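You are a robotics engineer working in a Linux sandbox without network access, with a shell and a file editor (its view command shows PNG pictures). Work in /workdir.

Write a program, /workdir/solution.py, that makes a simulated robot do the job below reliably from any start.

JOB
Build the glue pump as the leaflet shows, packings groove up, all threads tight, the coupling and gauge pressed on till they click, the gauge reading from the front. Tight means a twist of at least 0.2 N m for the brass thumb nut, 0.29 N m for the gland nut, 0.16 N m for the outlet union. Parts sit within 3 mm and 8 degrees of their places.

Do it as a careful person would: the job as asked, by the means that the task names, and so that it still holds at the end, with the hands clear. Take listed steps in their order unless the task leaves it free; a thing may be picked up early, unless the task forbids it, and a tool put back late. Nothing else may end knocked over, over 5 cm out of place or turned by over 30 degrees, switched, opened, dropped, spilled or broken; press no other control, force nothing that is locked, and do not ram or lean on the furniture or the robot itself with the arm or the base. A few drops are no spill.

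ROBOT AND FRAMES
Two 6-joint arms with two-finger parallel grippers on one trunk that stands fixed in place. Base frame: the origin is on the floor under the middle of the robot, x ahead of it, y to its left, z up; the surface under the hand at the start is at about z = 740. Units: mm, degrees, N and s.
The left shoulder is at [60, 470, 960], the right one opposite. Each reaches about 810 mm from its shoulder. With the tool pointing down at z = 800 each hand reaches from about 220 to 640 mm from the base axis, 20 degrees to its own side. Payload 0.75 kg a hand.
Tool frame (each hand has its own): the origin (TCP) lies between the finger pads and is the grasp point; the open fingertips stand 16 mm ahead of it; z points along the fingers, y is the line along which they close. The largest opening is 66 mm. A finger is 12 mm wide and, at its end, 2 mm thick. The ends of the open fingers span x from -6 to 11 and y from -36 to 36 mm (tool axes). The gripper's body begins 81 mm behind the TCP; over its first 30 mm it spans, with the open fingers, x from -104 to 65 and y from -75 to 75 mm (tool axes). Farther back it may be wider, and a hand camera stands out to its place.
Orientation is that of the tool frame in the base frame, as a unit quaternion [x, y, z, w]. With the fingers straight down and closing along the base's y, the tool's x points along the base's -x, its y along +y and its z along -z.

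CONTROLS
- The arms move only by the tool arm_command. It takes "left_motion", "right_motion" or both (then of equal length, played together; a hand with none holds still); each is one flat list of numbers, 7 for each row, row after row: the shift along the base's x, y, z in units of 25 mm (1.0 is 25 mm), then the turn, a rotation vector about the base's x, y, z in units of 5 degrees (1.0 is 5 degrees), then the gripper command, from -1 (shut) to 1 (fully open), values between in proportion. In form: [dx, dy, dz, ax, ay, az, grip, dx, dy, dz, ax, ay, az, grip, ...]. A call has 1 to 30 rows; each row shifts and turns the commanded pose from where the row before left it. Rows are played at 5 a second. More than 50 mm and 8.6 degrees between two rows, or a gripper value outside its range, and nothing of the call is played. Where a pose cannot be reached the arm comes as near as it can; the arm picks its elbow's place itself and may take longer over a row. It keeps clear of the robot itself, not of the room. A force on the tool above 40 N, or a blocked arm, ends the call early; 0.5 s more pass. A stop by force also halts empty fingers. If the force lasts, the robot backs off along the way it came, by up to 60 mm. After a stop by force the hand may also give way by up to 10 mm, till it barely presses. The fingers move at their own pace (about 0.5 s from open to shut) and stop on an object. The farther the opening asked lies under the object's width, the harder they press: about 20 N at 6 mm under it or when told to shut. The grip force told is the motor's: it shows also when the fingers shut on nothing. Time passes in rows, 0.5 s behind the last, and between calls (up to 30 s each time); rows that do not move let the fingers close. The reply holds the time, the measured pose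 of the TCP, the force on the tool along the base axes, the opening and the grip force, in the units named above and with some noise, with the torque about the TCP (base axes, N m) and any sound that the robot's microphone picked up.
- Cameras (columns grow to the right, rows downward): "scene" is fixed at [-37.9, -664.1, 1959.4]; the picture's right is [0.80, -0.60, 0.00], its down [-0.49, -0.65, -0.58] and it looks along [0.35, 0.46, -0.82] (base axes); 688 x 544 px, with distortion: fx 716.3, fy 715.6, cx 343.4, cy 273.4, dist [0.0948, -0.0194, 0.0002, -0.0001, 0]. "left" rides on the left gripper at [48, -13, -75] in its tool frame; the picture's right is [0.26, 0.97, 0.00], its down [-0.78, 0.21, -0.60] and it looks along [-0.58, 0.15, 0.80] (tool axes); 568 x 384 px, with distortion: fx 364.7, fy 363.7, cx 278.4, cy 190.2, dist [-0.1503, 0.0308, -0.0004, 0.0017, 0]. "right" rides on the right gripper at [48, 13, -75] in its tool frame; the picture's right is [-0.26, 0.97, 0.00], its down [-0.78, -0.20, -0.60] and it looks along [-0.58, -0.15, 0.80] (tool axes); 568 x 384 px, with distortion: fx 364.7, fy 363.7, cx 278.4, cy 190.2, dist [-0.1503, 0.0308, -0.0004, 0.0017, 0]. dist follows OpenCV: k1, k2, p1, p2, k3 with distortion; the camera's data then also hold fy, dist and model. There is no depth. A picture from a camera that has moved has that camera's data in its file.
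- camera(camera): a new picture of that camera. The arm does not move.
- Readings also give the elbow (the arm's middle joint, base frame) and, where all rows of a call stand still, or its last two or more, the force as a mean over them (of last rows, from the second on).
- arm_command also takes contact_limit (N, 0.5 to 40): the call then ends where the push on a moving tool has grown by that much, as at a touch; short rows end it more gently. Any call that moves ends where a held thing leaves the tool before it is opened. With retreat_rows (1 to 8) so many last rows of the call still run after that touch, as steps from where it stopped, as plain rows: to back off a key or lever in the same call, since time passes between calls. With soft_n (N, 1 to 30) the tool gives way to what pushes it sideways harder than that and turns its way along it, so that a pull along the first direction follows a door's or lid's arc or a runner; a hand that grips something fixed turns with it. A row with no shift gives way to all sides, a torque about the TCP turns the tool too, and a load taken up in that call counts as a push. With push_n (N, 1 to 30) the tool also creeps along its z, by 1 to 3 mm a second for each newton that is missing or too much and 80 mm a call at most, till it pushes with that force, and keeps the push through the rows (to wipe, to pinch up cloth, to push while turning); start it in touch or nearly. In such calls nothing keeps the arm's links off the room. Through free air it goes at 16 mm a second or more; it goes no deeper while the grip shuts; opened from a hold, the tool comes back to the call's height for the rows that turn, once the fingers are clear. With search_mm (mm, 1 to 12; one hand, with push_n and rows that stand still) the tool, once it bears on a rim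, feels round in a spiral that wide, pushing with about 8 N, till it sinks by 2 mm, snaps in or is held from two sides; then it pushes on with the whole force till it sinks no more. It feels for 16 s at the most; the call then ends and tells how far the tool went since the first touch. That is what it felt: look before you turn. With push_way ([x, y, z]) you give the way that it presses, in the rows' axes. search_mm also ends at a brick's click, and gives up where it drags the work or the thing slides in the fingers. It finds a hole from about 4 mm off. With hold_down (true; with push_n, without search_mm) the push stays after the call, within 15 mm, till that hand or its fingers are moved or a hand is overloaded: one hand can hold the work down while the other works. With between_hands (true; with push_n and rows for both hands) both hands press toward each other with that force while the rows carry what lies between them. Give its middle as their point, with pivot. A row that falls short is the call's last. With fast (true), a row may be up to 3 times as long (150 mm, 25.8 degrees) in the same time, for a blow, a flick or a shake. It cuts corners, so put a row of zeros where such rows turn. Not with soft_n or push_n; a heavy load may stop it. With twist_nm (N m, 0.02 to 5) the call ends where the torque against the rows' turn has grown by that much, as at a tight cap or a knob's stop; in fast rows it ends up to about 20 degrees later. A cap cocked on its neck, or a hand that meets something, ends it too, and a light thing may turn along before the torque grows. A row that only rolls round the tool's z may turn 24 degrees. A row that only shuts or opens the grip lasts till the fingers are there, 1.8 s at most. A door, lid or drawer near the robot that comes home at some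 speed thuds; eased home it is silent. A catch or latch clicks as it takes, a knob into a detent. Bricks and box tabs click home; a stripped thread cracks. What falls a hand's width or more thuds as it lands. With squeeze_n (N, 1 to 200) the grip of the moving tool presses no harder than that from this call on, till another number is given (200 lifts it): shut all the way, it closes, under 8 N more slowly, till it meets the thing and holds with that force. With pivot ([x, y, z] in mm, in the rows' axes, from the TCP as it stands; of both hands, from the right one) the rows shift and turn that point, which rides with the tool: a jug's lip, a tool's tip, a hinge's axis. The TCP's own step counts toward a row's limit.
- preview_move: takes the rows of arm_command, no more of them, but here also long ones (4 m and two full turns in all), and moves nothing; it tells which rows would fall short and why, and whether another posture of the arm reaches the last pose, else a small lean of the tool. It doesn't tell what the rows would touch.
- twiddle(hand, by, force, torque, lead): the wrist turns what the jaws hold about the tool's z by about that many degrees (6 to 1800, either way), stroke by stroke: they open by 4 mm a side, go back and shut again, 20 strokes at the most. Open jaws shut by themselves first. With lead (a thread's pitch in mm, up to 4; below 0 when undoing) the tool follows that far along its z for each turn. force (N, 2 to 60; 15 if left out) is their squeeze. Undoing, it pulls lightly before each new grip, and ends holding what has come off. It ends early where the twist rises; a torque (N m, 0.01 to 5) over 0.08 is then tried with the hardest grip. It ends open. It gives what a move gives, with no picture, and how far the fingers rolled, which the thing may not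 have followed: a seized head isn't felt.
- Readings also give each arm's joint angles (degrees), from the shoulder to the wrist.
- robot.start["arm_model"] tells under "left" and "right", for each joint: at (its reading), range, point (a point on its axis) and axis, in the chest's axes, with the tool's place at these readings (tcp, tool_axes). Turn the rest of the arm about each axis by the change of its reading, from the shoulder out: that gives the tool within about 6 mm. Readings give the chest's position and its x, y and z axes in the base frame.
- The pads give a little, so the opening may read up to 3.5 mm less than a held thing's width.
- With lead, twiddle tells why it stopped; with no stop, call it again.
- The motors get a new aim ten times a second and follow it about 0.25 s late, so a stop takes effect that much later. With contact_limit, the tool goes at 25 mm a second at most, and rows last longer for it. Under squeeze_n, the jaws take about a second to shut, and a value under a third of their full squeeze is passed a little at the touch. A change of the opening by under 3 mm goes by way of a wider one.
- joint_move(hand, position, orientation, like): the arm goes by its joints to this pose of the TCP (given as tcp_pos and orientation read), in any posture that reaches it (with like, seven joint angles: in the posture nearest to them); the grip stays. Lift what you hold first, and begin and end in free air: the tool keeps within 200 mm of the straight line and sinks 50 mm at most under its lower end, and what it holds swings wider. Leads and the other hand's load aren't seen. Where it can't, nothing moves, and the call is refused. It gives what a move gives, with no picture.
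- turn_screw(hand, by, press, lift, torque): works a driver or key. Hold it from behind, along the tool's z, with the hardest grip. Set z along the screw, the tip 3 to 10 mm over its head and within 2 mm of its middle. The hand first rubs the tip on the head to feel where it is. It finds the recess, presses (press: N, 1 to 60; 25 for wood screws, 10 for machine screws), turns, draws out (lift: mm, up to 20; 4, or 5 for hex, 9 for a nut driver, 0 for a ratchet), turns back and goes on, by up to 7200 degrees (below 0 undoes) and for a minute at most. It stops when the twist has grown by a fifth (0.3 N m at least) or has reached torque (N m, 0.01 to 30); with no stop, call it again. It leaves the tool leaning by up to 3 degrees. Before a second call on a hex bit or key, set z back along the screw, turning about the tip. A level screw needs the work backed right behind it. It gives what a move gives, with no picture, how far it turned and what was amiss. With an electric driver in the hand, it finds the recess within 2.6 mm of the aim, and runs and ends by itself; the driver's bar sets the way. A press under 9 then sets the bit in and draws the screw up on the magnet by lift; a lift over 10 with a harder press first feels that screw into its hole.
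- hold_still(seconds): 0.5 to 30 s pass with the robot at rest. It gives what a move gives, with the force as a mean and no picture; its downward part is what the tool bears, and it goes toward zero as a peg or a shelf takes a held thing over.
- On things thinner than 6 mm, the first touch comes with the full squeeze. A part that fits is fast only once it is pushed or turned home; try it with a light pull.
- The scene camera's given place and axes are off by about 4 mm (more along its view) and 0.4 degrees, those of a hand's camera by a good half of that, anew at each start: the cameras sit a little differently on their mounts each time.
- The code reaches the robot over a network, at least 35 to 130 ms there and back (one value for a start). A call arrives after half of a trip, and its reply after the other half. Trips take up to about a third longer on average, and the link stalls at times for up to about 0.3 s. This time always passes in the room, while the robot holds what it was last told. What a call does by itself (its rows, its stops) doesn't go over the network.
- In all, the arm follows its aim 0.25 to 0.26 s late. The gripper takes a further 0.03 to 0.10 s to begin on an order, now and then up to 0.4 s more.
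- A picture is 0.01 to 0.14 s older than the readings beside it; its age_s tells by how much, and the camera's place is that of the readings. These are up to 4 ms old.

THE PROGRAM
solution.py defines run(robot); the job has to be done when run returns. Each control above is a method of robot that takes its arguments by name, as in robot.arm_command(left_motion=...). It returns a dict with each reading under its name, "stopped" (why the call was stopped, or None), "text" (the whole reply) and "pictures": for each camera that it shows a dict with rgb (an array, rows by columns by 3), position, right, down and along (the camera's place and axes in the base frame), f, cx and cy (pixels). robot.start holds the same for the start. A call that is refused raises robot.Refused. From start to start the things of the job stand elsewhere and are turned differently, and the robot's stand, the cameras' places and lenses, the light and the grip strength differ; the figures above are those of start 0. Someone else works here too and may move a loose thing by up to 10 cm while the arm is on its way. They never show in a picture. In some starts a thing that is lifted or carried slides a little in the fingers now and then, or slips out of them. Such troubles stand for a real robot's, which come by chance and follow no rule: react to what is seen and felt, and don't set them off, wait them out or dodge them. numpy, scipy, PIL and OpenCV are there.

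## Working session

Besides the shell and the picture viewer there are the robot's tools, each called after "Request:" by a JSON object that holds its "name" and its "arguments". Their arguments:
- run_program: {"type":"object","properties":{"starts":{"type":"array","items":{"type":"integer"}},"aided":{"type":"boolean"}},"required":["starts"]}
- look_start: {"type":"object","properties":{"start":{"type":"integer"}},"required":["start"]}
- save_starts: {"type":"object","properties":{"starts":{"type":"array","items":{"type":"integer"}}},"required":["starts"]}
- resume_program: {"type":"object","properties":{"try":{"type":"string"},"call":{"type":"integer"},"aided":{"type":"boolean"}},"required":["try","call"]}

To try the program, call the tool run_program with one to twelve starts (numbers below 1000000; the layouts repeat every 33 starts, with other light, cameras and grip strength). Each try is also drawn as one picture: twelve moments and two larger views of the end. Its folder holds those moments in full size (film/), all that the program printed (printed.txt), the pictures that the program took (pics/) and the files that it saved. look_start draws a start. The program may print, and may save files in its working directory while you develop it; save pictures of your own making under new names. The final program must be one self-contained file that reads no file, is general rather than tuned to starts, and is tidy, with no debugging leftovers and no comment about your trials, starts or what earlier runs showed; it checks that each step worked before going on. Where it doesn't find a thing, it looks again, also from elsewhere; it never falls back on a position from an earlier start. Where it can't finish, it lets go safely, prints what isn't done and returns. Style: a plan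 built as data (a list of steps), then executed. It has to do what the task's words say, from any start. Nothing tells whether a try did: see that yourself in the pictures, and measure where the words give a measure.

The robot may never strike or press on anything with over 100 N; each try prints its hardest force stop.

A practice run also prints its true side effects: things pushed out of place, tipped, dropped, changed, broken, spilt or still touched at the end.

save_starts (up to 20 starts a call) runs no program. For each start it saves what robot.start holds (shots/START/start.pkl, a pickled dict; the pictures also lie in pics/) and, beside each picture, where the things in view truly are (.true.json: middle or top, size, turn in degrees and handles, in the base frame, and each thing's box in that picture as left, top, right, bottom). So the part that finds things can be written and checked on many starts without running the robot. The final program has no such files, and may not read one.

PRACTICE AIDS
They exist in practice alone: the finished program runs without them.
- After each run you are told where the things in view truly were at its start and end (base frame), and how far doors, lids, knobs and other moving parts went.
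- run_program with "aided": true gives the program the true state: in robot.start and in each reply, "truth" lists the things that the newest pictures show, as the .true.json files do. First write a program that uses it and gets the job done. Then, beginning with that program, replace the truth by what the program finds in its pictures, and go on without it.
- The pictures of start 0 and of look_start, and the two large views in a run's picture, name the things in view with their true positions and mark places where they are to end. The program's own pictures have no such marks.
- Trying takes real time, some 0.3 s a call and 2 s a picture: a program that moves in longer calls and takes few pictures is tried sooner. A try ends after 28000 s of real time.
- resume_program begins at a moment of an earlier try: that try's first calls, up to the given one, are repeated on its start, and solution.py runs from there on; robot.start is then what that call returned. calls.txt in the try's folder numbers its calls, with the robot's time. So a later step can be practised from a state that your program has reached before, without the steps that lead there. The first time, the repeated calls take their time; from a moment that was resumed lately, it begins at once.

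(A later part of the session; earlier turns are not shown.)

```bash
cd /workdir; cat src/e_hands.py
```

```text
from d_world import *
from collections import namedtuple
from itertools import product


# ------------------------------------------------------------------ looking, picking and placing

SURVEY = [(460, 140, 990, -75, 15), (425, 205, 1010, -110, -20), (275, 210, 1005, -75, -15), (270, 110, 1000, -15, -15),
          (290, 390, 1025, -20, -20), (325, 405, 955, 75, -10), (500, 400, 990, 70, -15), (385, 460, 1000, 25, -10),
          (510, 480, 1000, -45, -15), (520, 310, 1005, -15, 15)]
PARK = (310, 420, 1040, -15, 0)
TIPS = 16.0
BEARINGS = np.arange(0, 360, 12)
LEANS = (0, 8, -12, 15, 22, 29, 36, 43, 50, 57)
KNOCKED, FALLEN = 160, 180


def into_body(arm, joints):
    """How far each point of the hand lies behind, and below, the edge of the room that the robot keeps round its body."""
    position, axes, _ = arm.forward(joints)
    x, y, z = (position + hand_points(WIDEST) @ axes.T).T
    return np.array([183 - x, np.where(abs(abs(y) - 470) < 130, 940, 840) - z])


class Grip:
    """How an upright part is held: its width there, and the fingertips' height above its underside."""

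    def __init__(self, width, height, spare=14.0, squeeze=200, x=3.5, y=0.0):
        self.width, self.height, self.open, self.squeeze = width, height, min(width + spare, WIDEST), squeeze
        self.x, self.y = x, y

    def holds(self, opening):
        return max(self.width - 4, 2) < opening < self.width + 2.5

    def tool_at(self, body, axes):
        """Where the tool stands with the lowest corner of its tips at the grip's height."""
        lean = -axes[2, 0]
        return body.base + (self.height + 4.7 * abs(lean) - 4.5 * lean ** 2) * UP - axes @ [self.x + 4.5 * lean, self.y, TIPS]


class TurningGrip(Grip):
    """How a part that has fallen over is held: across its axis, at that height on it."""

    def tool_at(self, body, axes):
        tips = body.point(0, 0, self.height) + 3 * axes[:, 2]
        tips[2] = max(tips[2], TABLE + 1.5 + 4.7 * abs(axes[2, 0]))
        return tips - axes @ [4.4, 0, TIPS]


GRIPS = {SEAT: Grip(30, 9), LARGE_BALL: Grip(19, 6), CAGE: Grip(37, 22), CYLINDER: Grip(44, 65),
         GASKET: Grip(4.8, 3.5, squeeze=6, x=4.4, y=25), PISTON: Grip(12, 80), CASTING: Grip(36, 26), NUT: Grip(27, 6.5),
         RING: Grip(26, 2), BLUE: Grip(26, 2), WHITE: Grip(26, 2), GLAND: Grip(46, 9), COUPLING: Grip(22, 8),
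         SMALL_BALL: Grip(14, 4), UNION: Grip(30, 18.5), GAUGE: Grip(44, 18)}
TURNING_GRIPS = {kind: TurningGrip(grip.width, kind.height / 2) for kind, grip in GRIPS.items()}
TURNING_GRIPS.update({CYLINDER: TurningGrip(47.5, 38, 18), PISTON: TurningGrip(12, 36), NUT: TurningGrip(27, 10),
                      COUPLING: TurningGrip(22, 10), UNION: TurningGrip(30, 17), GAUGE: TurningGrip(44, 21)})

# take, put: the tool's axes at both ends. where: the part as it is to be put.
Move = namedtuple("Move", "arm grip take put where")
# part: as it stood when it was taken. held: the same in the tool's frame.
Load = namedtuple("Load", "move part held")


class Hands:
    """The two arms at the table."""

    def __init__(self, robot):
        self.robot, self.heard = robot, []
        self.arms = [Arm(robot, name, self.heard) for name in ("left", "right")]
        self.world = World(self.arms)
        self.active, self.load, self.views, self.mirages = None, None, {}, []
        self.failures, self.random = 0, np.random.default_rng(0)

    def look(self, arm):
        reply = self.robot.camera(camera=arm.name)
        arm.listen(reply)
        self.views[arm] = View(arm, reply["pictures"][arm.name])
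        return self.views[arm]

    @staticmethod
    def listed_pose(arm, x, y, z, bearing, lean):
        side = np.sign(arm.shoulder[1])
        return np.array([x, side * y, z], float), hand_axes(side * bearing, lean)

    def survey(self):
        """Looks over the whole table, and once more from other places if a part is missing."""
        views, sightings = [], []
        for arm in self.arms:
            arm.regain_aim()
        self.arms[1].go(self.arms[1].swing(*self.listed_pose(self.arms[1], *PARK)))
        for shift in (0, 0, 0, 0, 0), (-15, 35, -25, 22, -3):
            for arm in self.arms:
                for pose in SURVEY:
                    try:
                        arm.go(arm.swing(*self.listed_pose(arm, *np.add(pose, shift))), rest=2)
                    except Stopped:
                        arm.regain_aim()
                    views.append(self.look(arm))
                    sightings += sightings_in(views[-1], [*LOOSE, FOOT])
                arm.go(arm.swing(*self.listed_pose(arm, *PARK)))
            if self.world.take_stock(views, sightings):
                break
        note("survey", views=len(views), found=len(self.world.parts), wall=self.world.wall)
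        if not self.world.pump:
            raise Impasse("the pump foot was not found")

    def bodies(self, but=None):
        return [body for body in self.world.parts if body is not but]

    # ---------------------------------------------------------- getting about

    def hull(self, opening):
        """Points over the hand and what it holds, in the tool's frame."""
        if not self.load:
            return hand_points(round(opening))
        held = self.load.held
        rims = np.vstack([[x, y, z] + radius * CIRCLE for x, y, radius, top in held.kind.columns() for z in (0, top)])
        return np.vstack([hand_points(round(opening)), held.base + rims @ held.axes.T])

    def park(self):
        if self.active:
            self.travel(self.active, *self.listed_pose(self.active, *PARK), WIDEST)
            self.active = None

    def travel(self, arm, position, axes, opening=None, rest=1):
        """Goes up, across and down again. A load is carried no higher than it has to be."""
        if arm is not self.active:
            self.park()
        self.active = arm
        points, pillars = self.hull(max(arm.opening, opening or 0)), pillars_of(self.bodies())

        def clear_height(joints):
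            hull, (behind, below) = arm.hull(joints, points), into_body(arm, joints)
            aside, over = gaps_between(hull, pillars, 22, 1e3)
            return arm.truly(joints)[0][2] + max(TABLE + 32 - hull[:, 2].min(), 20 - over[aside < 22].min(initial=1e3),
                                                 below[behind > 2].max(initial=-1e3) + 5)

        (at, turned), height = arm.pose(), clear_height(arm.joints)
        if at[2] < height - 8:
            arm.go(arm.line(arm.within_reach(np.r_[at[:2], height], turned), turned, 25), rest=0, learn=False)
        if not arm.sure:
            arm.regain_aim()
        arm.grip = arm.grip if opening is None else opening
        track = self.track(arm, position, axes, points)
        poses = [arm.truly(joints)[:2] for joints in track]
        along = np.cumsum([0] + [norm((b[0] - a[0])[:2]) + norm(turn_between(a[1], b[1])) for a, b in zip(poses, poses[1:])])
        heights, levels = np.array([clear_height(joints) for joints in track]), np.array([at[2] for at, _ in poses])
        if self.load:
            levels[1:-1] = TABLE
        else:
            levels = np.maximum(levels, np.minimum(levels + np.minimum(along, along[-1] - along) / 2, TABLE + 145))
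        heights = (np.maximum(heights, levels) - 1.2 * np.maximum(abs(along - along[:, None]) - 20, 0)).max(1)
        path = [arm.solve(arm.within_reach(np.r_[at[:2], height], turned), turned, joints)
                for (at, turned), height, joints in zip(poses, heights, track)]
        arm.go(path[int(heights[0] < levels[0] + 8):] + arm.line(position, axes, 25, path[-1]), rest)

    def track(self, arm, position, axes, points):
        """Motor angles for the way across: direct, or else drawn back from the wall and the leaflet."""
        track = [arm.joints] + arm.swing(position, axes)
        room = [self.world.room(arm.hull(joints, points)) for joints in track]
        if min(room) < min(room[0], room[-1], 33) - 3:
            (at, turned), limits = arm.pose(), np.array([450, self.world.wall - 150, 2000])
            track = [arm.joints] + arm.line(np.minimum(at, limits), turned, 38)
            track += arm.swing(np.minimum(position, limits), axes, track[-1])
            track += arm.line(position, axes, 38, track[-1])
        return track

    # ---------------------------------------------------------- choosing a hold

    def awkwardness(self, arm, lean, body, grip, bodies, bearings, rise=40.0):
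        """For each of the bearings, what speaks against holding the body so; 100 is too much."""
        points, costs = hand_points(round(grip.open)), np.full(len(bearings), 1000.0)
        pillars = pillars_of(bodies)
        pillars = pillars[norm(pillars[:, :2] - body.base[:2], axis=1) > 4]
        for index, bearing in enumerate(bearings):
            axes = hand_axes(bearing, lean)
            position = grip.tool_at(body, axes)
            wrist = position - WRIST * axes[:, 2] - arm.shoulder
            stretch = max(norm(wrist), norm(wrist + rise * UP))
            if stretch < REACH + 8 and norm(wrist[:2]) > 130:
                try:
                    joints = arm.solve(position, axes)
                except Trouble:
                    continue
                margin = np.minimum(joints - arm.limits[:, 0], arm.limits[:, 1] - joints)
                costs[index] = (max(stretch - 530, 0) ** 2 / 100 + (np.maximum(25 - margin, 0) ** 2).sum() / 4
                                + max(28 - joints[4], 0) ** 2 / 3 + max(into_body(arm, joints).min(0).max() + 6, 0) ** 2
                                + abs(joints[5]) / 50 + abs(joints[3]) / 10
                                + self.world.crowding(arm.hull(joints, points), pillars))
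        return costs + 4 * min(self.failures, 4) * self.random.random(len(costs))

    @staticmethod
    def best_leg(kind, take, put):
        """The cheapest pair of bearings that leaves the part turned as wanted: (cost, to take, to put)."""
        total = take[:, None] + put + 1e4 * ((BEARINGS[:, None] - BEARINGS) % (kind.period or 12) != 0)
        first, second = np.unravel_index(total.argmin(), total.shape)
        return total.min(), BEARINGS[first], BEARINGS[second]

    def plan_move(self, part, goal, rise):
        """How to bring an upright part to goal, or first to a free spot from which that is easier."""
        kind, grip, bodies = part.kind, GRIPS[part.kind], self.bodies(part)
        take, put, choices = {}, {}, []
        for lean in LEANS:
            if choices and min(choice[0][0] for choice in choices) < min(lean ** 2 / 30, lean ** 2 / 125 + 25):
                break
            for way in ((arm, lean) for arm in self.arms):
                take[way] = self.awkwardness(*way, part, grip, bodies, part.heading() + BEARINGS) + lean ** 2 / 125
                put[way] = self.awkwardness(*way, goal, grip, bodies, goal.heading() + BEARINGS, rise) + lean ** 2 / 40
                choices.append((self.best_leg(kind, take[way], put[way]), way, goal))
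        leg, way, where = min(choices, key=lambda choice: choice[0])
        giver, taker = min(take, key=lambda way: take[way].min()), min(put, key=lambda way: put[way].min())
        least = leg[0] - 25
        if take[giver].min() + put[taker].min() < least:
            for spot in self.world.free_spots(part, 35, giver, taker):
                down, up = (self.awkwardness(*way, Body(kind, spot), grip, bodies, BEARINGS) for way in (giver, taker))
                for steps in range(len(BEARINGS) if kind.period else 1):
                    first = self.best_leg(kind, take[giver], np.roll(down, -steps))
                    total = first[0] + self.best_leg(kind, np.roll(up, -steps), put[taker])[0]
                    if total < least:
                        least, leg, way, where = total, first, giver, Body(kind, spot, spin(BEARINGS[steps]))
        note("plan", kind=kind.name, arm=way[0].name, lean=way[1], cost=leg[0], relay=None if where is goal else where.base)
        if leg[0] > 500:
            raise Impasse(f"no hand can move the {kind.name} to its place")
        return Move(way[0], grip, hand_axes(part.heading() + leg[1], way[1]), hand_axes(where.heading() + leg[2], way[1]), where)

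    def plan_turn(self, part):
        """How to bring a part that has fallen over nearer to standing: the hand leans one way to take it, the other to put it."""
        kind, grip, bodies, choices = part.kind, TURNING_GRIPS[part.kind], self.bodies(part), []

        def costs(arm, side, change, body, headings):
            return self.awkwardness(arm, 7 + side * change / 2, body, grip, bodies, headings + 90 - 90 * side)

        headings = BEARINGS if part.tilt() > 160 else np.array([part.heading()])
        for arm, rest in product(self.arms, kind.rests()):
            change = np.clip(part.tilt() - rest[0], 0, 92)
            takes = {side: costs(arm, side, -change, part, headings) for side in (1, -1)}
            if not -10 < part.tilt() - rest[0] < 105 or rest[0] > 160 or min(map(min, takes.values())) > 500:
                continue
            for spot in self.world.free_spots(part, 60, (arm, 0)):
                body, onward = resting(kind, rest, 0, spot), 0
                if rest[0]:
                    onward = 30 + np.min([costs(*way, -min(rest[0], 92), body, BEARINGS) for way in product(self.arms, (1, -1))], 0)
                for side, take in takes.items():
                    put = costs(arm, side, change, body, BEARINGS) + onward
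                    first, second, back = headings[take.argmin()], BEARINGS[put.argmin()], 90 - 90 * side
                    choices.append((take.min() + put.min(), Move(arm, grip, hand_axes(first + back, 7 - side * change / 2),
                                    hand_axes(second + back, 7 + side * change / 2), resting(kind, rest, second, spot))))
        cost, move = min(choices, key=lambda choice: choice[0], default=(1e4, None))
        note("turn", kind=kind.name, cost=cost, tilt=part.tilt(), to=move and (move.arm.name, round(move.where.tilt()), move.where.base, round(move.take[2, 0], 2)))
        if cost > 800:
            raise Impasse(f"no hand can stand the {kind.name} up again")
        return move

    # ---------------------------------------------------------- looking closely

    def look_from(self, arm, poses, body, worth):
        """Takes a picture of the body from the best of these (position, axes, merit); worth rates what each would show."""
        opening = arm.opening if self.load else WIDEST
        view, points = self.views[arm].imagined(arm.joints, opening), self.hull(opening)
        pillars, choices = pillars_of(self.bodies(body) + [body]), []
        near = [other for other in self.bodies(body) if norm((other.base - body.base)[:2]) < other.kind.radius + other.kind.height]
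        for wanted, axes, merit in poses:
            position = arm.within_reach(wanted, axes)
            try:
                joints = arm.solve(position, axes)
            except Trouble:
                continue
            held = [self.in_world(self.load.held, position, axes)] if self.load else []
            margin = np.minimum(joints - arm.limits[:, 0], arm.limits[:, 1] - joints).min()
            choices.append((merit * worth(view.imagined(joints, opening), near + held) - max(10 - margin, 0) ** 2
                            - self.world.crowding(arm.hull(joints, points), pillars) - max(20 - joints[4], 0) ** 2
                            - max(into_body(arm, joints).min(0).max() + 4, 0) ** 2, position, axes))
        if not choices:
            raise Trouble(f"the {arm.name} hand cannot look at the {body.kind.name}")
        self.travel(arm, *max(choices, key=lambda choice: choice[0])[1:], None if self.load else WIDEST, rest=2)
        return self.look(arm)

    def look_at(self, arm, body, axes):
        """Takes a close, steep picture of the body, if that can be with the tool turned like these axes."""
        spot, turns = np.r_[body.middle()[:2], body.columns()[:, 3].max()], [(axes, 1)]
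        if axes[2, 0] < -0.2:
            outward = heading(spot - arm.shoulder)
            turns += [(hand_axes(heading(axes[:, 1]) - 90), 0.9)]
            turns += [(hand_axes(outward, lean) @ spin(roll), 0.75) for lean in (20, 42) for roll in (-150, 150)]
        poses = [(spot + turned @ [max(22, body.kind.radius) + x, y, -z], turned, merit * (1 - np.hypot(x, y) / 150))
                 for turned, merit in turns for x in (-20, 0, 20) for y in (-20, 0, 20) for z in (50, 75, 105, 140)]

        def worth(view, others):
            sight = view.eye - spot
            return 700 * view.edges(body, others, 8)[3] * max(sight[2], 0) ** 1.5 / norm(sight) ** 2

        return self.look_from(arm, poses, body, worth)

    def vantages(self, spot):
        """Places from which to look for something near that spot, and then anywhere."""
        arm = min(self.arms, key=lambda arm: norm(spot - arm.shoulder))
        for swerve, back, height in (0, 70, 980), (-70, 110, 990), (70, 110, 990), (0, 190, 1010), (0, 0, 1000):
            axes = hand_axes(heading(spot - arm.shoulder) + swerve, -12)
            position = np.r_[np.clip(spot[:2] + back * axes[:2, 0], [260, -600], [500, self.world.wall - 140]), height]
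            yield arm, arm.within_reach(position, axes), axes
        for arm in sorted(self.arms, key=lambda other: other is not arm):
            for pose in SURVEY:
                yield arm, *self.listed_pose(arm, *pose)

    def search_for(self, kind, spot, unrest):
        """Finds a part that is no longer where it was, however it lies."""
        for vantage in self.vantages(spot):
            self.travel(*vantage, WIDEST, rest=2)
            view = self.look(vantage[0])
            found = [view.lying_at(kind, stray, self.bodies(), 8 + kind.height / 4, kind.rests(max(unrest, KNOCKED)))
                     for stray in self.world.strays(view)]
            found = [body for body in found if view.has_colour(body)]
            found += [view.fit(Body(kind, sighting.place()), self.bodies()) for sighting in sightings_in(view, [*LOOSE, FOOT])
                      if sighting.kind is kind and sighting.merit > 0.2]
            note("search", view, *found, ev=[round(body.evidence) for body in found])
            taken = self.mirages + [body.middle() for body in self.bodies()]
            found = [body for body in found if (body.support > 0.45 or body.evidence > 35) and body.shown > 0.6
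                     and all(norm(body.middle() - other) > 10 for other in taken)]
            if found:
                part = max(found, key=lambda body: body.evidence * (1 + 0.3 * (body.tilt() < 25)))
                part.unrest = max(unrest, KNOCKED * (part.tilt() > 25))
                if part.tilt() < 25:
                    self.world.find_heading(part, [view])
                self.world.parts.append(part)
                return part
        doubtful, self.mirages = self.mirages, []
        raise (Trouble if doubtful else Impasse)(f"the {kind.name} was not found")

    def see_closely(self, arm, part, axes):
        """The part as a close picture shows it."""
        view, kind = self.look_at(arm, part, axes), part.kind
        seen = view.fit(part, self.bodies(part), reach=8)
        if len(kind.rests(part.unrest)) > 1:
            sight, ground = part.middle() - view.eye, self.world.ground(part.middle())
            spot = view.eye + sight * (ground - view.eye)[2] / sight[2]
            seen = view.lying_at(kind, spot, self.bodies(part), 10, kind.rests(part.unrest))
            if not 25 < seen.tilt() < 160:
                seen.axes = spin(part.heading() - seen.heading()) @ seen.axes
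        if kind is GAUGE and seen.tilt() < 25:
            self.world.find_heading(seen, [view])
        note("pick", view, seen, moved=seen.base - part.base, yaw=seen.heading(), tilt=seen.tilt(), truth=lab_truth(self.robot, seen))
        return seen

    # ---------------------------------------------------------- taking and leaving

    def fetch(self, part, goal, rise):
        """Takes the part so that it can be put at goal, first standing it up or handing it over if need be."""
        for _ in range(12):
            move = self.plan_turn(part) if part.tilt() > 25 else self.plan_move(part, goal, rise)
            seen = self.see_closely(move.arm, part, move.take)
            if seen.support < (0.4 if part.kind.ball else 0.28) - 0.01 * self.failures:
                self.world.parts.remove(part)
                self.mirages.append(part.middle())
                part = self.search_for(part.kind, part.base, part.unrest)
                continue
            turned, tipped = wrap(seen.heading() - part.heading()), seen.tilt() - part.tilt()
            part.base, part.axes = seen.base, seen.axes
            if abs(turned) < 12 and abs(tipped) < 12:
                self.pick(part, move._replace(take=spin(turned) @ move.take))
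                if move.where is goal:
                    return
                self.set_down(move.where, move.put)
        raise Trouble(f"the {part.kind.name} could not be picked up")

    def reach_round(self, arm, part, grip, axes):
        """Brings the open fingers down on both sides of the part."""
        position = grip.tool_at(part, axes)
        self.travel(arm, np.r_[position[:2], part.columns()[:, 3].max() + 11 - (axes @ [grip.x, 0, TIPS])[2]], axes, grip.open)
        arm.trim(np.zeros(3), position, 0.9)
        arm.descend(np.zeros(3), position)

    @staticmethod
    def close_on(arm, part, grip):
        arm.set_grip(0, squeeze_n=grip.squeeze)
        if not grip.holds(arm.opening):
            raise Trouble(f"the fingers did not close on the {part.kind.name}")

    @staticmethod
    def open_off(arm, part, grip):
        position, axes = arm.pose()
        arm.set_grip(grip.width + 10)
        arm.lift(max(part.columns()[:, 3].max() + 12 - (position + TIPS * axes[:, 2])[2], 12), 15, learn=False)

    def pick(self, part, move):
        arm, unrest, part.unrest = move.arm, part.unrest, max(part.unrest, KNOCKED)
        self.reach_round(arm, part, move.grip, move.take)
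        position, turned = arm.pose()
        self.close_on(arm, part, move.grip)
        note("grip", opening=arm.opening, force=arm.reply[arm.name + "_finger_force"], miss=position - move.grip.tool_at(part, move.take))
        part.unrest, base = unrest, (part.base - position) @ turned * [1, 0, 1] + [0, move.grip.y, 0]
        self.world.parts.remove(part)
        self.load = Load(move, part, Body(part.kind, base, turned.T @ part.axes))
        arm.lift(32, 12)

    def set_down(self, where, axes):
        arm, part, point = self.active, self.load.part, self.load.held.base
        self.travel(arm, where.base + 14 * UP - axes @ point, axes)
        arm.descend(point, where.base + 0.5 * UP)
        part.base, part.axes = where.base, where.axes
        self.world.parts.append(part)
        self.let_go()

    def put_aside(self):
        """Sets the load down on a free spot of the table, lying as it did when it was taken."""
        (arm, grip, take, _, _), part, _ = self.load
        lean, rest = np.degrees(np.arcsin(-take[2, 0])), min(part.kind.rests(), key=lambda rest: abs(rest[0] - part.tilt()))
        choices = [(cost, bearing, spot) for spot in self.world.free_spots(part, 35, (arm, lean)) for cost, bearing in
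                   zip(self.awkwardness(arm, lean, resting(part.kind, rest, 0, spot), grip, self.bodies(), BEARINGS), BEARINGS)]
        if not choices:
            raise Trouble("there is no free spot on the table")
        _, bearing, spot = min(choices, key=lambda choice: choice[0])
        facing = part.heading() + bearing - heading(take[:, 1]) + 90
        self.set_down(resting(part.kind, rest, facing, spot), hand_axes(bearing, lean))

    def back_off(self):
        """Opens fingers that carry nothing, and rises a little."""
        arm = self.active
        if arm:
            self.load = None if arm.is_empty() else self.load
            if arm.grip == 0 and not self.load:
                arm.set_grip(arm.opening + 10)
            arm.lift(15, 5, learn=False)

    def withdraw(self):
        """Leaves the hands empty and clear of the work."""
        for self.failures in range(3):
            try:
                if self.failures or self.load or self.active and self.active.grip == 0:
                    self.back_off()
                if self.load:
                    self.put_aside()
                return self.park()
            except Trouble as trouble:
                print(f"While withdrawing: {trouble}")

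    def let_go(self):
        (move, _, held), self.load = self.load, None
        self.open_off(move.arm, self.in_world(held, *move.arm.pose()), move.grip)

    @staticmethod
    def in_world(held, position, axes):
        return Body(held.kind, position + axes @ held.base, axes @ held.axes)

    def see_held(self, view):
        """Learns from the picture how the part sits in the fingers."""
        held = self.load.held
        doubt = (1.5, 0.3, 1, 0.01, 0.01, 0.01) if held.kind.ball else (2, 1.5, 1, 1, 3, 3)
        seen = view.fit(self.in_world(held, view.at, view.hand), reach=3, doubt=doubt, frame=view.hand)
        if held.kind is GAUGE:
            seen.axes = spin(wrap(np.argmax(view.needle(seen)) - NEEDLE - seen.heading())) @ seen.axes
        base, axes = (seen.base - view.at) @ view.hand, view.hand.T @ seen.axes
        note("held", view, seen, moved=base - held.base, tilt=turn_between(held.axes, axes))
        if seen.support > 0.28:
            held.base, held.axes = base, axes
        return self.in_world(held, view.at, view.hand)
```

```bash
cd /workdir; cat src/f_job.py
```

```text
from e_hands import *
from functools import partial


# ------------------------------------------------------------------ the job

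# at: the part's place in the foot's frame. entries: the heights of its underside at which it starts onto something.
# release: the height at which the fingers leave it. thread: its turns, and the twist that counts as tight.
Step = namedtuple("Step", "kind at entries release put_on fasten thread", defaults=[None, None])

PLAN = [
    Step(SEAT, (0, 0, 20), [26], 20, "seat"),
    Step(LARGE_BALL, (0, 0, 30.5), [36], 32, "lay"),
    Step(CAGE, (0, 0, 28), [49, 36], 28, "seat"),
    Step(CYLINDER, (0, 0, 20), [62], 20, "seat"),
    Step(GASKET, (0, 0, 82), [96], 92.5, "hook"),
    Step(PISTON, (0, 0, 61.5), [96], 61.5, "seat"),
    Step(CASTING, (0, 0, 90), [162, 115], 90, "seat"),
    *[Step(NUT, (x, y, 107.3), [121], 114.5, "slide", "tighten", (6, 0.2)) for x, y, _ in CORNERS],
    Step(RING, (0, 0, 107), [162], 138, "slide"),
    Step(BLUE, (0, 0, 115), [162], 138, "slide"),
    Step(WHITE, (0, 0, 123), [162], 138, "slide"),
    Step(BLUE, (0, 0, 131), [162], 138, "slide"),
    Step(GLAND, (0, 0, 123), [162], 129, "slide", "tighten", (4, 0.29)),
    Step(COUPLING, (0, 0, 151.5), [162], 155, "slide", "press"),
    Step(SMALL_BALL, (*BOSS_AT[:2], 30), [34], 32.5, "lay"),
    Step(UNION, (*BOSS_AT[:2], 20.5), [44, 34], 25, "slide", "tighten", (3, 0.16)),
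    Step(GAUGE, (*NIPPLE_AT[:2], 26), [38], 30, "slide", "press"),
]
SUNKEN = RING, BLUE, WHITE
ATTEMPTS = 9

# The bearings of the hand at the start and the end of a stroke round a part.
Stroke = namedtuple("Stroke", "arm lean first last")


class Job(Hands):
    """Builds the pump, step by step."""

    # placed: the present step's part, once it is on the pump. lost_at: where it got away. turned: how far it is screwed on.
    placed, lost_at, turned = None, None, 0.0

    def place_of(self, step, height, pump=None):
        pump = pump or self.world.pump
        return Body(step.kind, pump.point(*step.at[:2], height), pump.axes)

    def carry_out(self, step):
        goal, pump = self.place_of(step, step.release), self.world.pump
        self.mirages.clear()
        for self.failures in range(ATTEMPTS):
            try:
                if self.failures:
                    self.recover(step, goal)
                if not self.placed:
                    self.put_on(step, goal)
                if step.fasten:
                    getattr(self, step.fasten)(step)
                self.inspect(step)
                break
            except Trouble as trouble:
                print(f"{step.kind.name}: {trouble}")
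                note("TROUBLE", why=trouble)
        else:
            raise Impasse(f"{ATTEMPTS} attempts at the {step.kind.name} failed")
        self.world.parts.remove(self.placed)
        pump.kind, self.placed = pump_of([*pump.kind.pieces, (step.kind, step.at)]), None

    def recover(self, step, goal):
        """Frees the hand. A part that is rightly held for its place stays in it, but is gripped anew now and then."""
        if self.load and self.active.is_empty():
            at = self.active.rates(self.load.held.base)[0]
            if norm((at - goal.base)[:2]) < 8 and self.height() < step.entries[0] + 10 * (step.kind not in SUNKEN):
                self.leave_on_pump(step)
            else:
                self.lost_at = at
        self.back_off()
        if self.load and not (self.load.move.where is goal and self.load.move.grip.holds(self.active.opening) and self.failures % 3):
            self.put_aside()

    # ---------------------------------------------------------- putting a part on

    def put_on(self, step, goal):
        if not self.load:
            parts, lost = [part for part in self.world.parts if part.kind is step.kind], self.lost_at is not None
            if lost or not parts:
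                parts, self.lost_at = [self.search_for(step.kind, self.lost_at if lost else goal.base, FALLEN * lost)], None
            self.fetch(min(parts, key=lambda part: norm(part.base - goal.base)), goal, step.entries[0] + 30 - step.release)
        self.heard.clear()
        getattr(self, step.put_on)(step, *self.aim(step))
        self.leave_on_pump(step)
        self.let_go()

    def leave_on_pump(self, step):
        self.placed, self.turned = self.place_of(step, step.release if step.fasten else step.at[2]), 0.0
        self.world.parts.append(self.placed)

    def aim(self, step):
        """Shows the held part and its place to the camera together: (where to leave it, the axes that hold it upright)."""
        pump, axes, held = self.world.pump, self.load.move.put, self.load.held
        entry, level = self.place_of(step, step.entries[0]).base, spin(heading(axes[:, 1]) - 90)
        near = entry, max(32, step.kind.radius + 16)
        poses = [(entry + level @ [x, y, z] - axes @ held.base, axes, 1 - norm([x, y, z - 26]) / 200)
                 for x in range(-16, 25, 8) for y in range(-40, 41, 10) for z in (26, 50)]

        def worth(view, others):
            points = view.edges(pump, others, 8, near)[0]
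            return 8 * np.sqrt(np.exp(-2 * (norm(points - entry, axis=1) / near[1]) ** 2).sum())

        view = self.look_from(self.active, poses, pump, worth)
        part = self.see_held(view)
        seen = view.fit(pump, [part], 6, (2, 2, 1, 0.01, 0.01, 0.6), near=near)
        goal = self.place_of(step, step.release, seen)
        note("aim", view, seen, part, moved=goal.base - self.place_of(step, step.release).base, yaw=wrap(seen.heading() - pump.heading()))
        if seen.support < 0.2:
            raise Trouble("its place is not to be seen")
        axes = turn(np.degrees(cross(axes @ held.axes[:, 2], UP))) @ axes
        if step.kind.period:
            axes = spin(wrap(goal.heading() - heading(axes @ held.axes[:, 0]), step.kind.period)) @ axes
        return goal.base, axes

    def height(self):
        """How high above the table the held part's underside is."""
        return self.active.rates(self.load.held.base)[0][2] - TABLE

    def lay(self, step, end, axes):
        """Lowers a ball into its hollow."""
        arm, point = self.active, self.load.held.base
        arm.go(arm.line(end + 12 * UP - axes @ point, axes, 15))
        arm.trim(point, end, 0.6)
        arm.descend(point, end)
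        note("laid", **lab_where(self, end))
        if self.height() > step.release + 5:
            raise Trouble("it did not come down into its hollow")

    def enter(self, step, entry, axes):
        """Starts the held part onto what stands under it, jiggling it if it comes to rest on the rim."""
        arm, point, height = self.active, self.load.held.base, entry[2] - TABLE
        passed = max(height - 3.5, step.at[2] + 3.2)
        if self.height() > height + 14:
            arm.go(arm.line(entry + 11 * UP - axes @ point, axes, 15))
        if self.height() > height + 1:
            arm.descend(point, arm.above(point, entry, 4))
            arm.trim(point, entry, 0.4, arc=True)
        note("hover", **lab_where(self, entry))
        arm.sink(max(self.height() - height + 6, 1), point)
        note("sunk", **lab_where(self, entry))
        for width in 1.1, 1.6, 1.6:
            if self.height() > passed:
                if step.kind not in SUNKEN:
                    arm.sink(2, point)
                arm.wiggle(width, 3.0 * (step.kind is CASTING))
                note("wiggled", **lab_where(self, entry))
        if self.height() > passed:
            raise Trouble("it did not go on")

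    def slide(self, step, end, axes):
        """Slides the held part on, down to where the fingers leave it."""
        arm, point = self.active, self.load.held.base
        for height in step.entries:
            self.enter(step, np.r_[end[:2], TABLE + height], axes)
        if self.height() > step.release + 2:
            arm.go(arm.line(end - axes @ point, axes, 5), learn=False)
            note("down", **lab_where(self, end))
        if step.fasten and self.height() > step.release + 3:
            self.settle(end)
        if step.put_on == "slide" and self.height() > step.release + (12 if step.kind in SUNKEN else 5 + self.failures):
            raise Trouble("it stuck on its way down")

    def settle(self, end):
        """Pushes the held part lightly down, and jiggles it if it is still high; tells how high it then was."""
        arm = self.active
        arm.push(self.load.held.base, end, 4)
        note("push", **lab_where(self, end))
        if self.height() > end[2] - TABLE + 2:
            arm.wiggle(1.1, 3.0 * (self.load.held.kind is CASTING))
            note("wiggled", **lab_where(self, end))
        height = self.height()
        arm.relax()
        return height

    def seat(self, step, end, axes):
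        """Slides the held part on till it stands firmly."""
        self.slide(step, end, axes)
        if self.settle(end) > step.release + 3 + 1.5 * self.failures:
            raise Trouble("it did not go right down")

    def hook(self, step, end, axes):
        """Hooks the far side of a ring over a rim, and then draws the held side over it."""
        arm, point, rim, out = self.active, self.load.held.base, np.r_[end[:2], TABLE + step.entries[0]], axes[:, 1]
        tilted = turn(cross(UP, out) * 8) @ axes
        arm.go(arm.line(rim + 8 * UP + 3 * out - tilted @ point, tilted, 15))
        arm.trim(point, rim + 3 * out, 0.5)
        for down, over, turned in (1.5, 3, tilted), (2.5, -2, tilted), (3.5, -2, axes):
            arm.go(arm.line(rim - down * UP + over * out - turned @ point, turned, 2.5), learn=False)
            note("hook", **lab_where(self, rim))
        if self.height() > step.entries[0] + self.failures:
            raise Trouble("it did not go over the rim")

    # ---------------------------------------------------------- checking it

    def find_on_pump(self, step, arm, axes):
        """The part that was left on the pump, as a close picture shows it."""
        part, pump, sunken = self.placed, self.world.pump, step.kind in SUNKEN
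        for swerve in 0, 70, -70:
            view = self.look_at(arm, self.place_of(step, step.release) if sunken else part, spin(swerve) @ axes)
            seen = view.fit(pump, [part], 6, (3, 3, 0.01, 0.01, 0.01, 1.5), near=(part.mark(), 75))
            note("pump", None, seen, moved=seen.base - pump.base, yaw=wrap(seen.heading() - pump.heading()))
            if seen.support > 0.3:
                pump.base[:2], pump.axes = seen.base[:2], spin(seen.heading())
            heights = np.arange(step.release - 3 if sunken else step.at[2], step.release + 14, 3)
            fits = [view.fit(self.place_of(step, height), [pump], doubt=(0.7, 0.7, 3, 3, 3, 2)) for height in heights]
            seen = max(fits, key=lambda fit: fit.support + 0.1 * (abs(fit.base[2] - part.base[2]) < 3))
            if step.kind is GAUGE:
                self.world.find_heading(seen, [view])
            note("inspect", view, seen, pump, d=seen.base - self.place_of(step, step.at[2]).base, tilt=seen.tilt(), all=lab_fits(fits, step), truth=lab_truth(self.robot, seen))
            if seen.support > (0.48 if step.kind.ball or sunken else 0.27):
                return seen
            if sunken:
                return part
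        self.world.parts.remove(part)
        self.placed, self.lost_at = None, part.base
        raise Trouble("it is not in its place")

    def inspect(self, step):
        seen = self.find_on_pump(step, self.active, self.active.pose()[1])
        if seen.base[2] - TABLE - step.at[2] > (11 if step.kind is GASKET else 3.5) + self.failures / 2:
            self.placed.base = seen.base
            if not step.fasten:
                self.placed = None
            raise Trouble("it sits too high")
        if step.kind is GAUGE and abs(wrap(seen.heading() - self.world.pump.heading())) > 4 + self.failures / 2:
            raise Trouble("it does not read from the front")

    # ---------------------------------------------------------- making it fast

    def plan_strokes(self):
        """The widest stroke that a hand, as upright as may be, can make round the part on the pump."""
        grip, choices = self.turning_grip(3), []
        for lean in LEANS:
            if choices and min(choice[0] for choice in choices) < lean ** 2 / 40 + 20:
                break
            for arm in self.arms:
                costs = self.awkwardness(arm, lean, self.placed, grip, self.bodies(), BEARINGS, 25) + 8 * (arm is not self.active)
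                choices += [(np.roll(costs, -index)[:count + 1].max() + 250 / count + lean ** 2 / 40, Stroke(arm, lean, last + 12 * count, last))
                            for index, last in enumerate(BEARINGS) for count in range(2, 16)]
        cost, stroke = min(choices, key=lambda choice: choice[0])
        note("strokes", cost=cost, arm=stroke.arm.name, lean=stroke.lean, first=stroke.first, last=stroke.last)
        return stroke

    def turning_grip(self, x):
        grip = GRIPS[self.placed.kind]
        return Grip(grip.width, grip.height - 0.5, 10, x=x)

    def take_hold(self, step, stroke, grip, ahead=0.0):
        """Looks at the part on the pump and brings the open fingers round it, near the middle of the stroke."""
        middle, part = (stroke.first + stroke.last) / 2, self.placed
        seen = self.find_on_pump(step, stroke.arm, hand_axes(middle, stroke.lean))
        part.base[:2], part.axes = seen.base[:2], spin(seen.heading())
        self.reach_round(stroke.arm, part, grip, hand_axes(middle + ahead, stroke.lean))
        return seen

    @staticmethod
    def bearing(stroke):
        middle = (stroke.first + stroke.last) / 2
        return middle + wrap(heading(stroke.arm.pose()[1][:, 1]) - 90 - middle)

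    def circle(self, stroke, grip, end, stride):
        """Motor angles that take the hand round the part's axis to that bearing."""
        path, start = [stroke.arm.joints], self.bearing(stroke)
        for bearing in np.linspace(start, end, int(abs(end - start) / stride) + 2):
            axes = hand_axes(bearing, stroke.lean)
            path.append(stroke.arm.solve(grip.tool_at(self.placed, axes), axes, path[-1]))
        return np.array(path[1:])

    def centre(self, arm):
        """Shut fingers tell where the part's axis lies between them."""
        position, axes = arm.pose()
        self.placed.base[:2] += axes[:2, 1] * ((position + TIPS * axes[:, 2] - self.placed.base)[:2] @ axes[:2, 1])

    @staticmethod
    def resists(move, path, twist):
        """Makes the move; tells whether that twist ended it."""
        try:
            move(path, twist_nm=twist)
        except Stopped as stop:
            if "torque" not in str(stop):
                raise
            return True
        return False

    def tighten(self, step):
        """Screws the part down, and on till it withstands more than the twist that is asked for."""
        stroke, tight = self.plan_strokes(), step.thread[1]
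        for misses in range(4):
            self.run_down(step, stroke, max(0.6 * tight, 0.1) + 0.025 * misses)
            if self.prove(step, stroke, tight * max(1.2 - 0.04 * misses - 0.1 * self.failures, 1)):
                return
        raise Trouble("it did not come tight")

    def run_down(self, step, stroke, twist):
        """Turns the part stroke by stroke, till the twist rises."""
        arm, part, grip, whole = stroke.arm, self.placed, self.turning_grip(2.5), 360 * step.thread[0]
        descent = (step.release - step.at[2]) / whole
        seen = self.take_hold(step, stroke, grip)
        self.turned = min(self.turned, whole, max((TABLE + step.release + 2.5 - seen.base[2]) / descent, 0))
        while True:
            self.close_on(arm, part, grip)
            self.centre(arm)
            start, stopped = self.bearing(stroke), False
            if self.turned + start - stroke.last < whole - 30:
                arm.go(self.circle(stroke, grip, stroke.last, 14)[1:], learn=False, fast=True)
            else:
                stopped = self.resists(partial(arm.go, learn=False), self.circle(stroke, grip, stroke.last, 7)[1:], twist)
            self.centre(arm)
            self.turned += start - self.bearing(stroke)
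            part.base[2] = TABLE + max(step.release - descent * self.turned, step.at[2])
            note("stroke", turned=self.turned, stopped=stopped, op=arm.opening, d=arm.pose()[0] - grip.tool_at(part, arm.pose()[1]), c=part.base - seen.base, tw=arm.reply[arm.name + "_wrist_torque"][2])
            if stopped or self.turned > whole + 720:
                return self.open_off(arm, part, grip)
            arm.set_grip(grip.open)
            arm.go(self.circle(stroke, grip, stroke.first, 22)[1:], fast=True)

    def prove(self, step, stroke, twist):
        """Turns the part slowly, in the best grip; tells whether it twice withstood that twist. A firmer turn follows."""
        arm, part, grip, stops = stroke.arm, self.placed, self.turning_grip(4), 0
        self.take_hold(step, stroke, grip, 12)
        start = self.bearing(stroke)
        for tries in range(4):
            if tries:
                arm.set_grip(grip.open)
                arm.go(self.circle(stroke, grip, start, 8)[1:], learn=False)
            self.close_on(arm, part, grip)
            path = self.circle(stroke, grip, start - 24, 2)
            stopped = self.resists(arm.play, arm.aim + path[1:] - path[0], twist if stops < 2 else 1.7 * step.thread[1])
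            note("prove", stopped=stopped, limit=twist, rolled=start - self.bearing(stroke), op=arm.opening, tw=arm.reply[arm.name + "_wrist_torque"][2])
            if stops == 2 or stops + stopped < tries:
                break
            stops += stopped
        self.open_off(arm, part, grip)
        return stops == 2

    def clicked(self):
        return [word for word in self.heard if word in ("snap", "pop")][-1:] == ["snap"]

    def press(self, step):
        """Turns the part to its heading and presses it on, harder and harder, till it is heard to click."""
        if self.clicked() and not self.failures:
            return
        stroke, part, grip = self.plan_strokes(), self.placed, self.turning_grip(4)
        arm, seen = stroke.arm, self.take_hold(step, stroke, grip)
        self.close_on(arm, part, grip)
        askew = wrap(seen.heading() - self.world.pump.heading()) if step.kind.period else 0
        if abs(askew) > 2:
            arm.go(self.circle(stroke, grip, np.clip(self.bearing(stroke) - askew, stroke.last, stroke.first), 3)[1:], learn=False)
        position, axes = arm.pose()
        point = (part.base - position) @ axes * [1, 0, 1]
        for force in [-3] * bool(self.failures) + [4, 7, 10, 14, 18, 23]:
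            if not self.clicked():
                arm.push(point, position + axes @ point, force)
                note("press", force=force, d=arm.rates(point)[0] - part.base, heard=list(self.heard))
        arm.relax()
        self.open_off(arm, part, grip)
        if not self.clicked():
            raise Trouble("no click was heard")
        part.base[2] = TABLE + step.at[2]


def run(robot):
    job, left = Job(robot), list(PLAN)
    try:
        job.survey()
        while left:
            job.carry_out(left[0])
            del left[0]
            note("DONE", state=job)
        print("The pump is built.")
    except (Trouble, Impasse) as reason:
        print(f"Stopping: {reason}. Not done: " + ", ".join(step.kind.name for step in left))
    job.withdraw()
```

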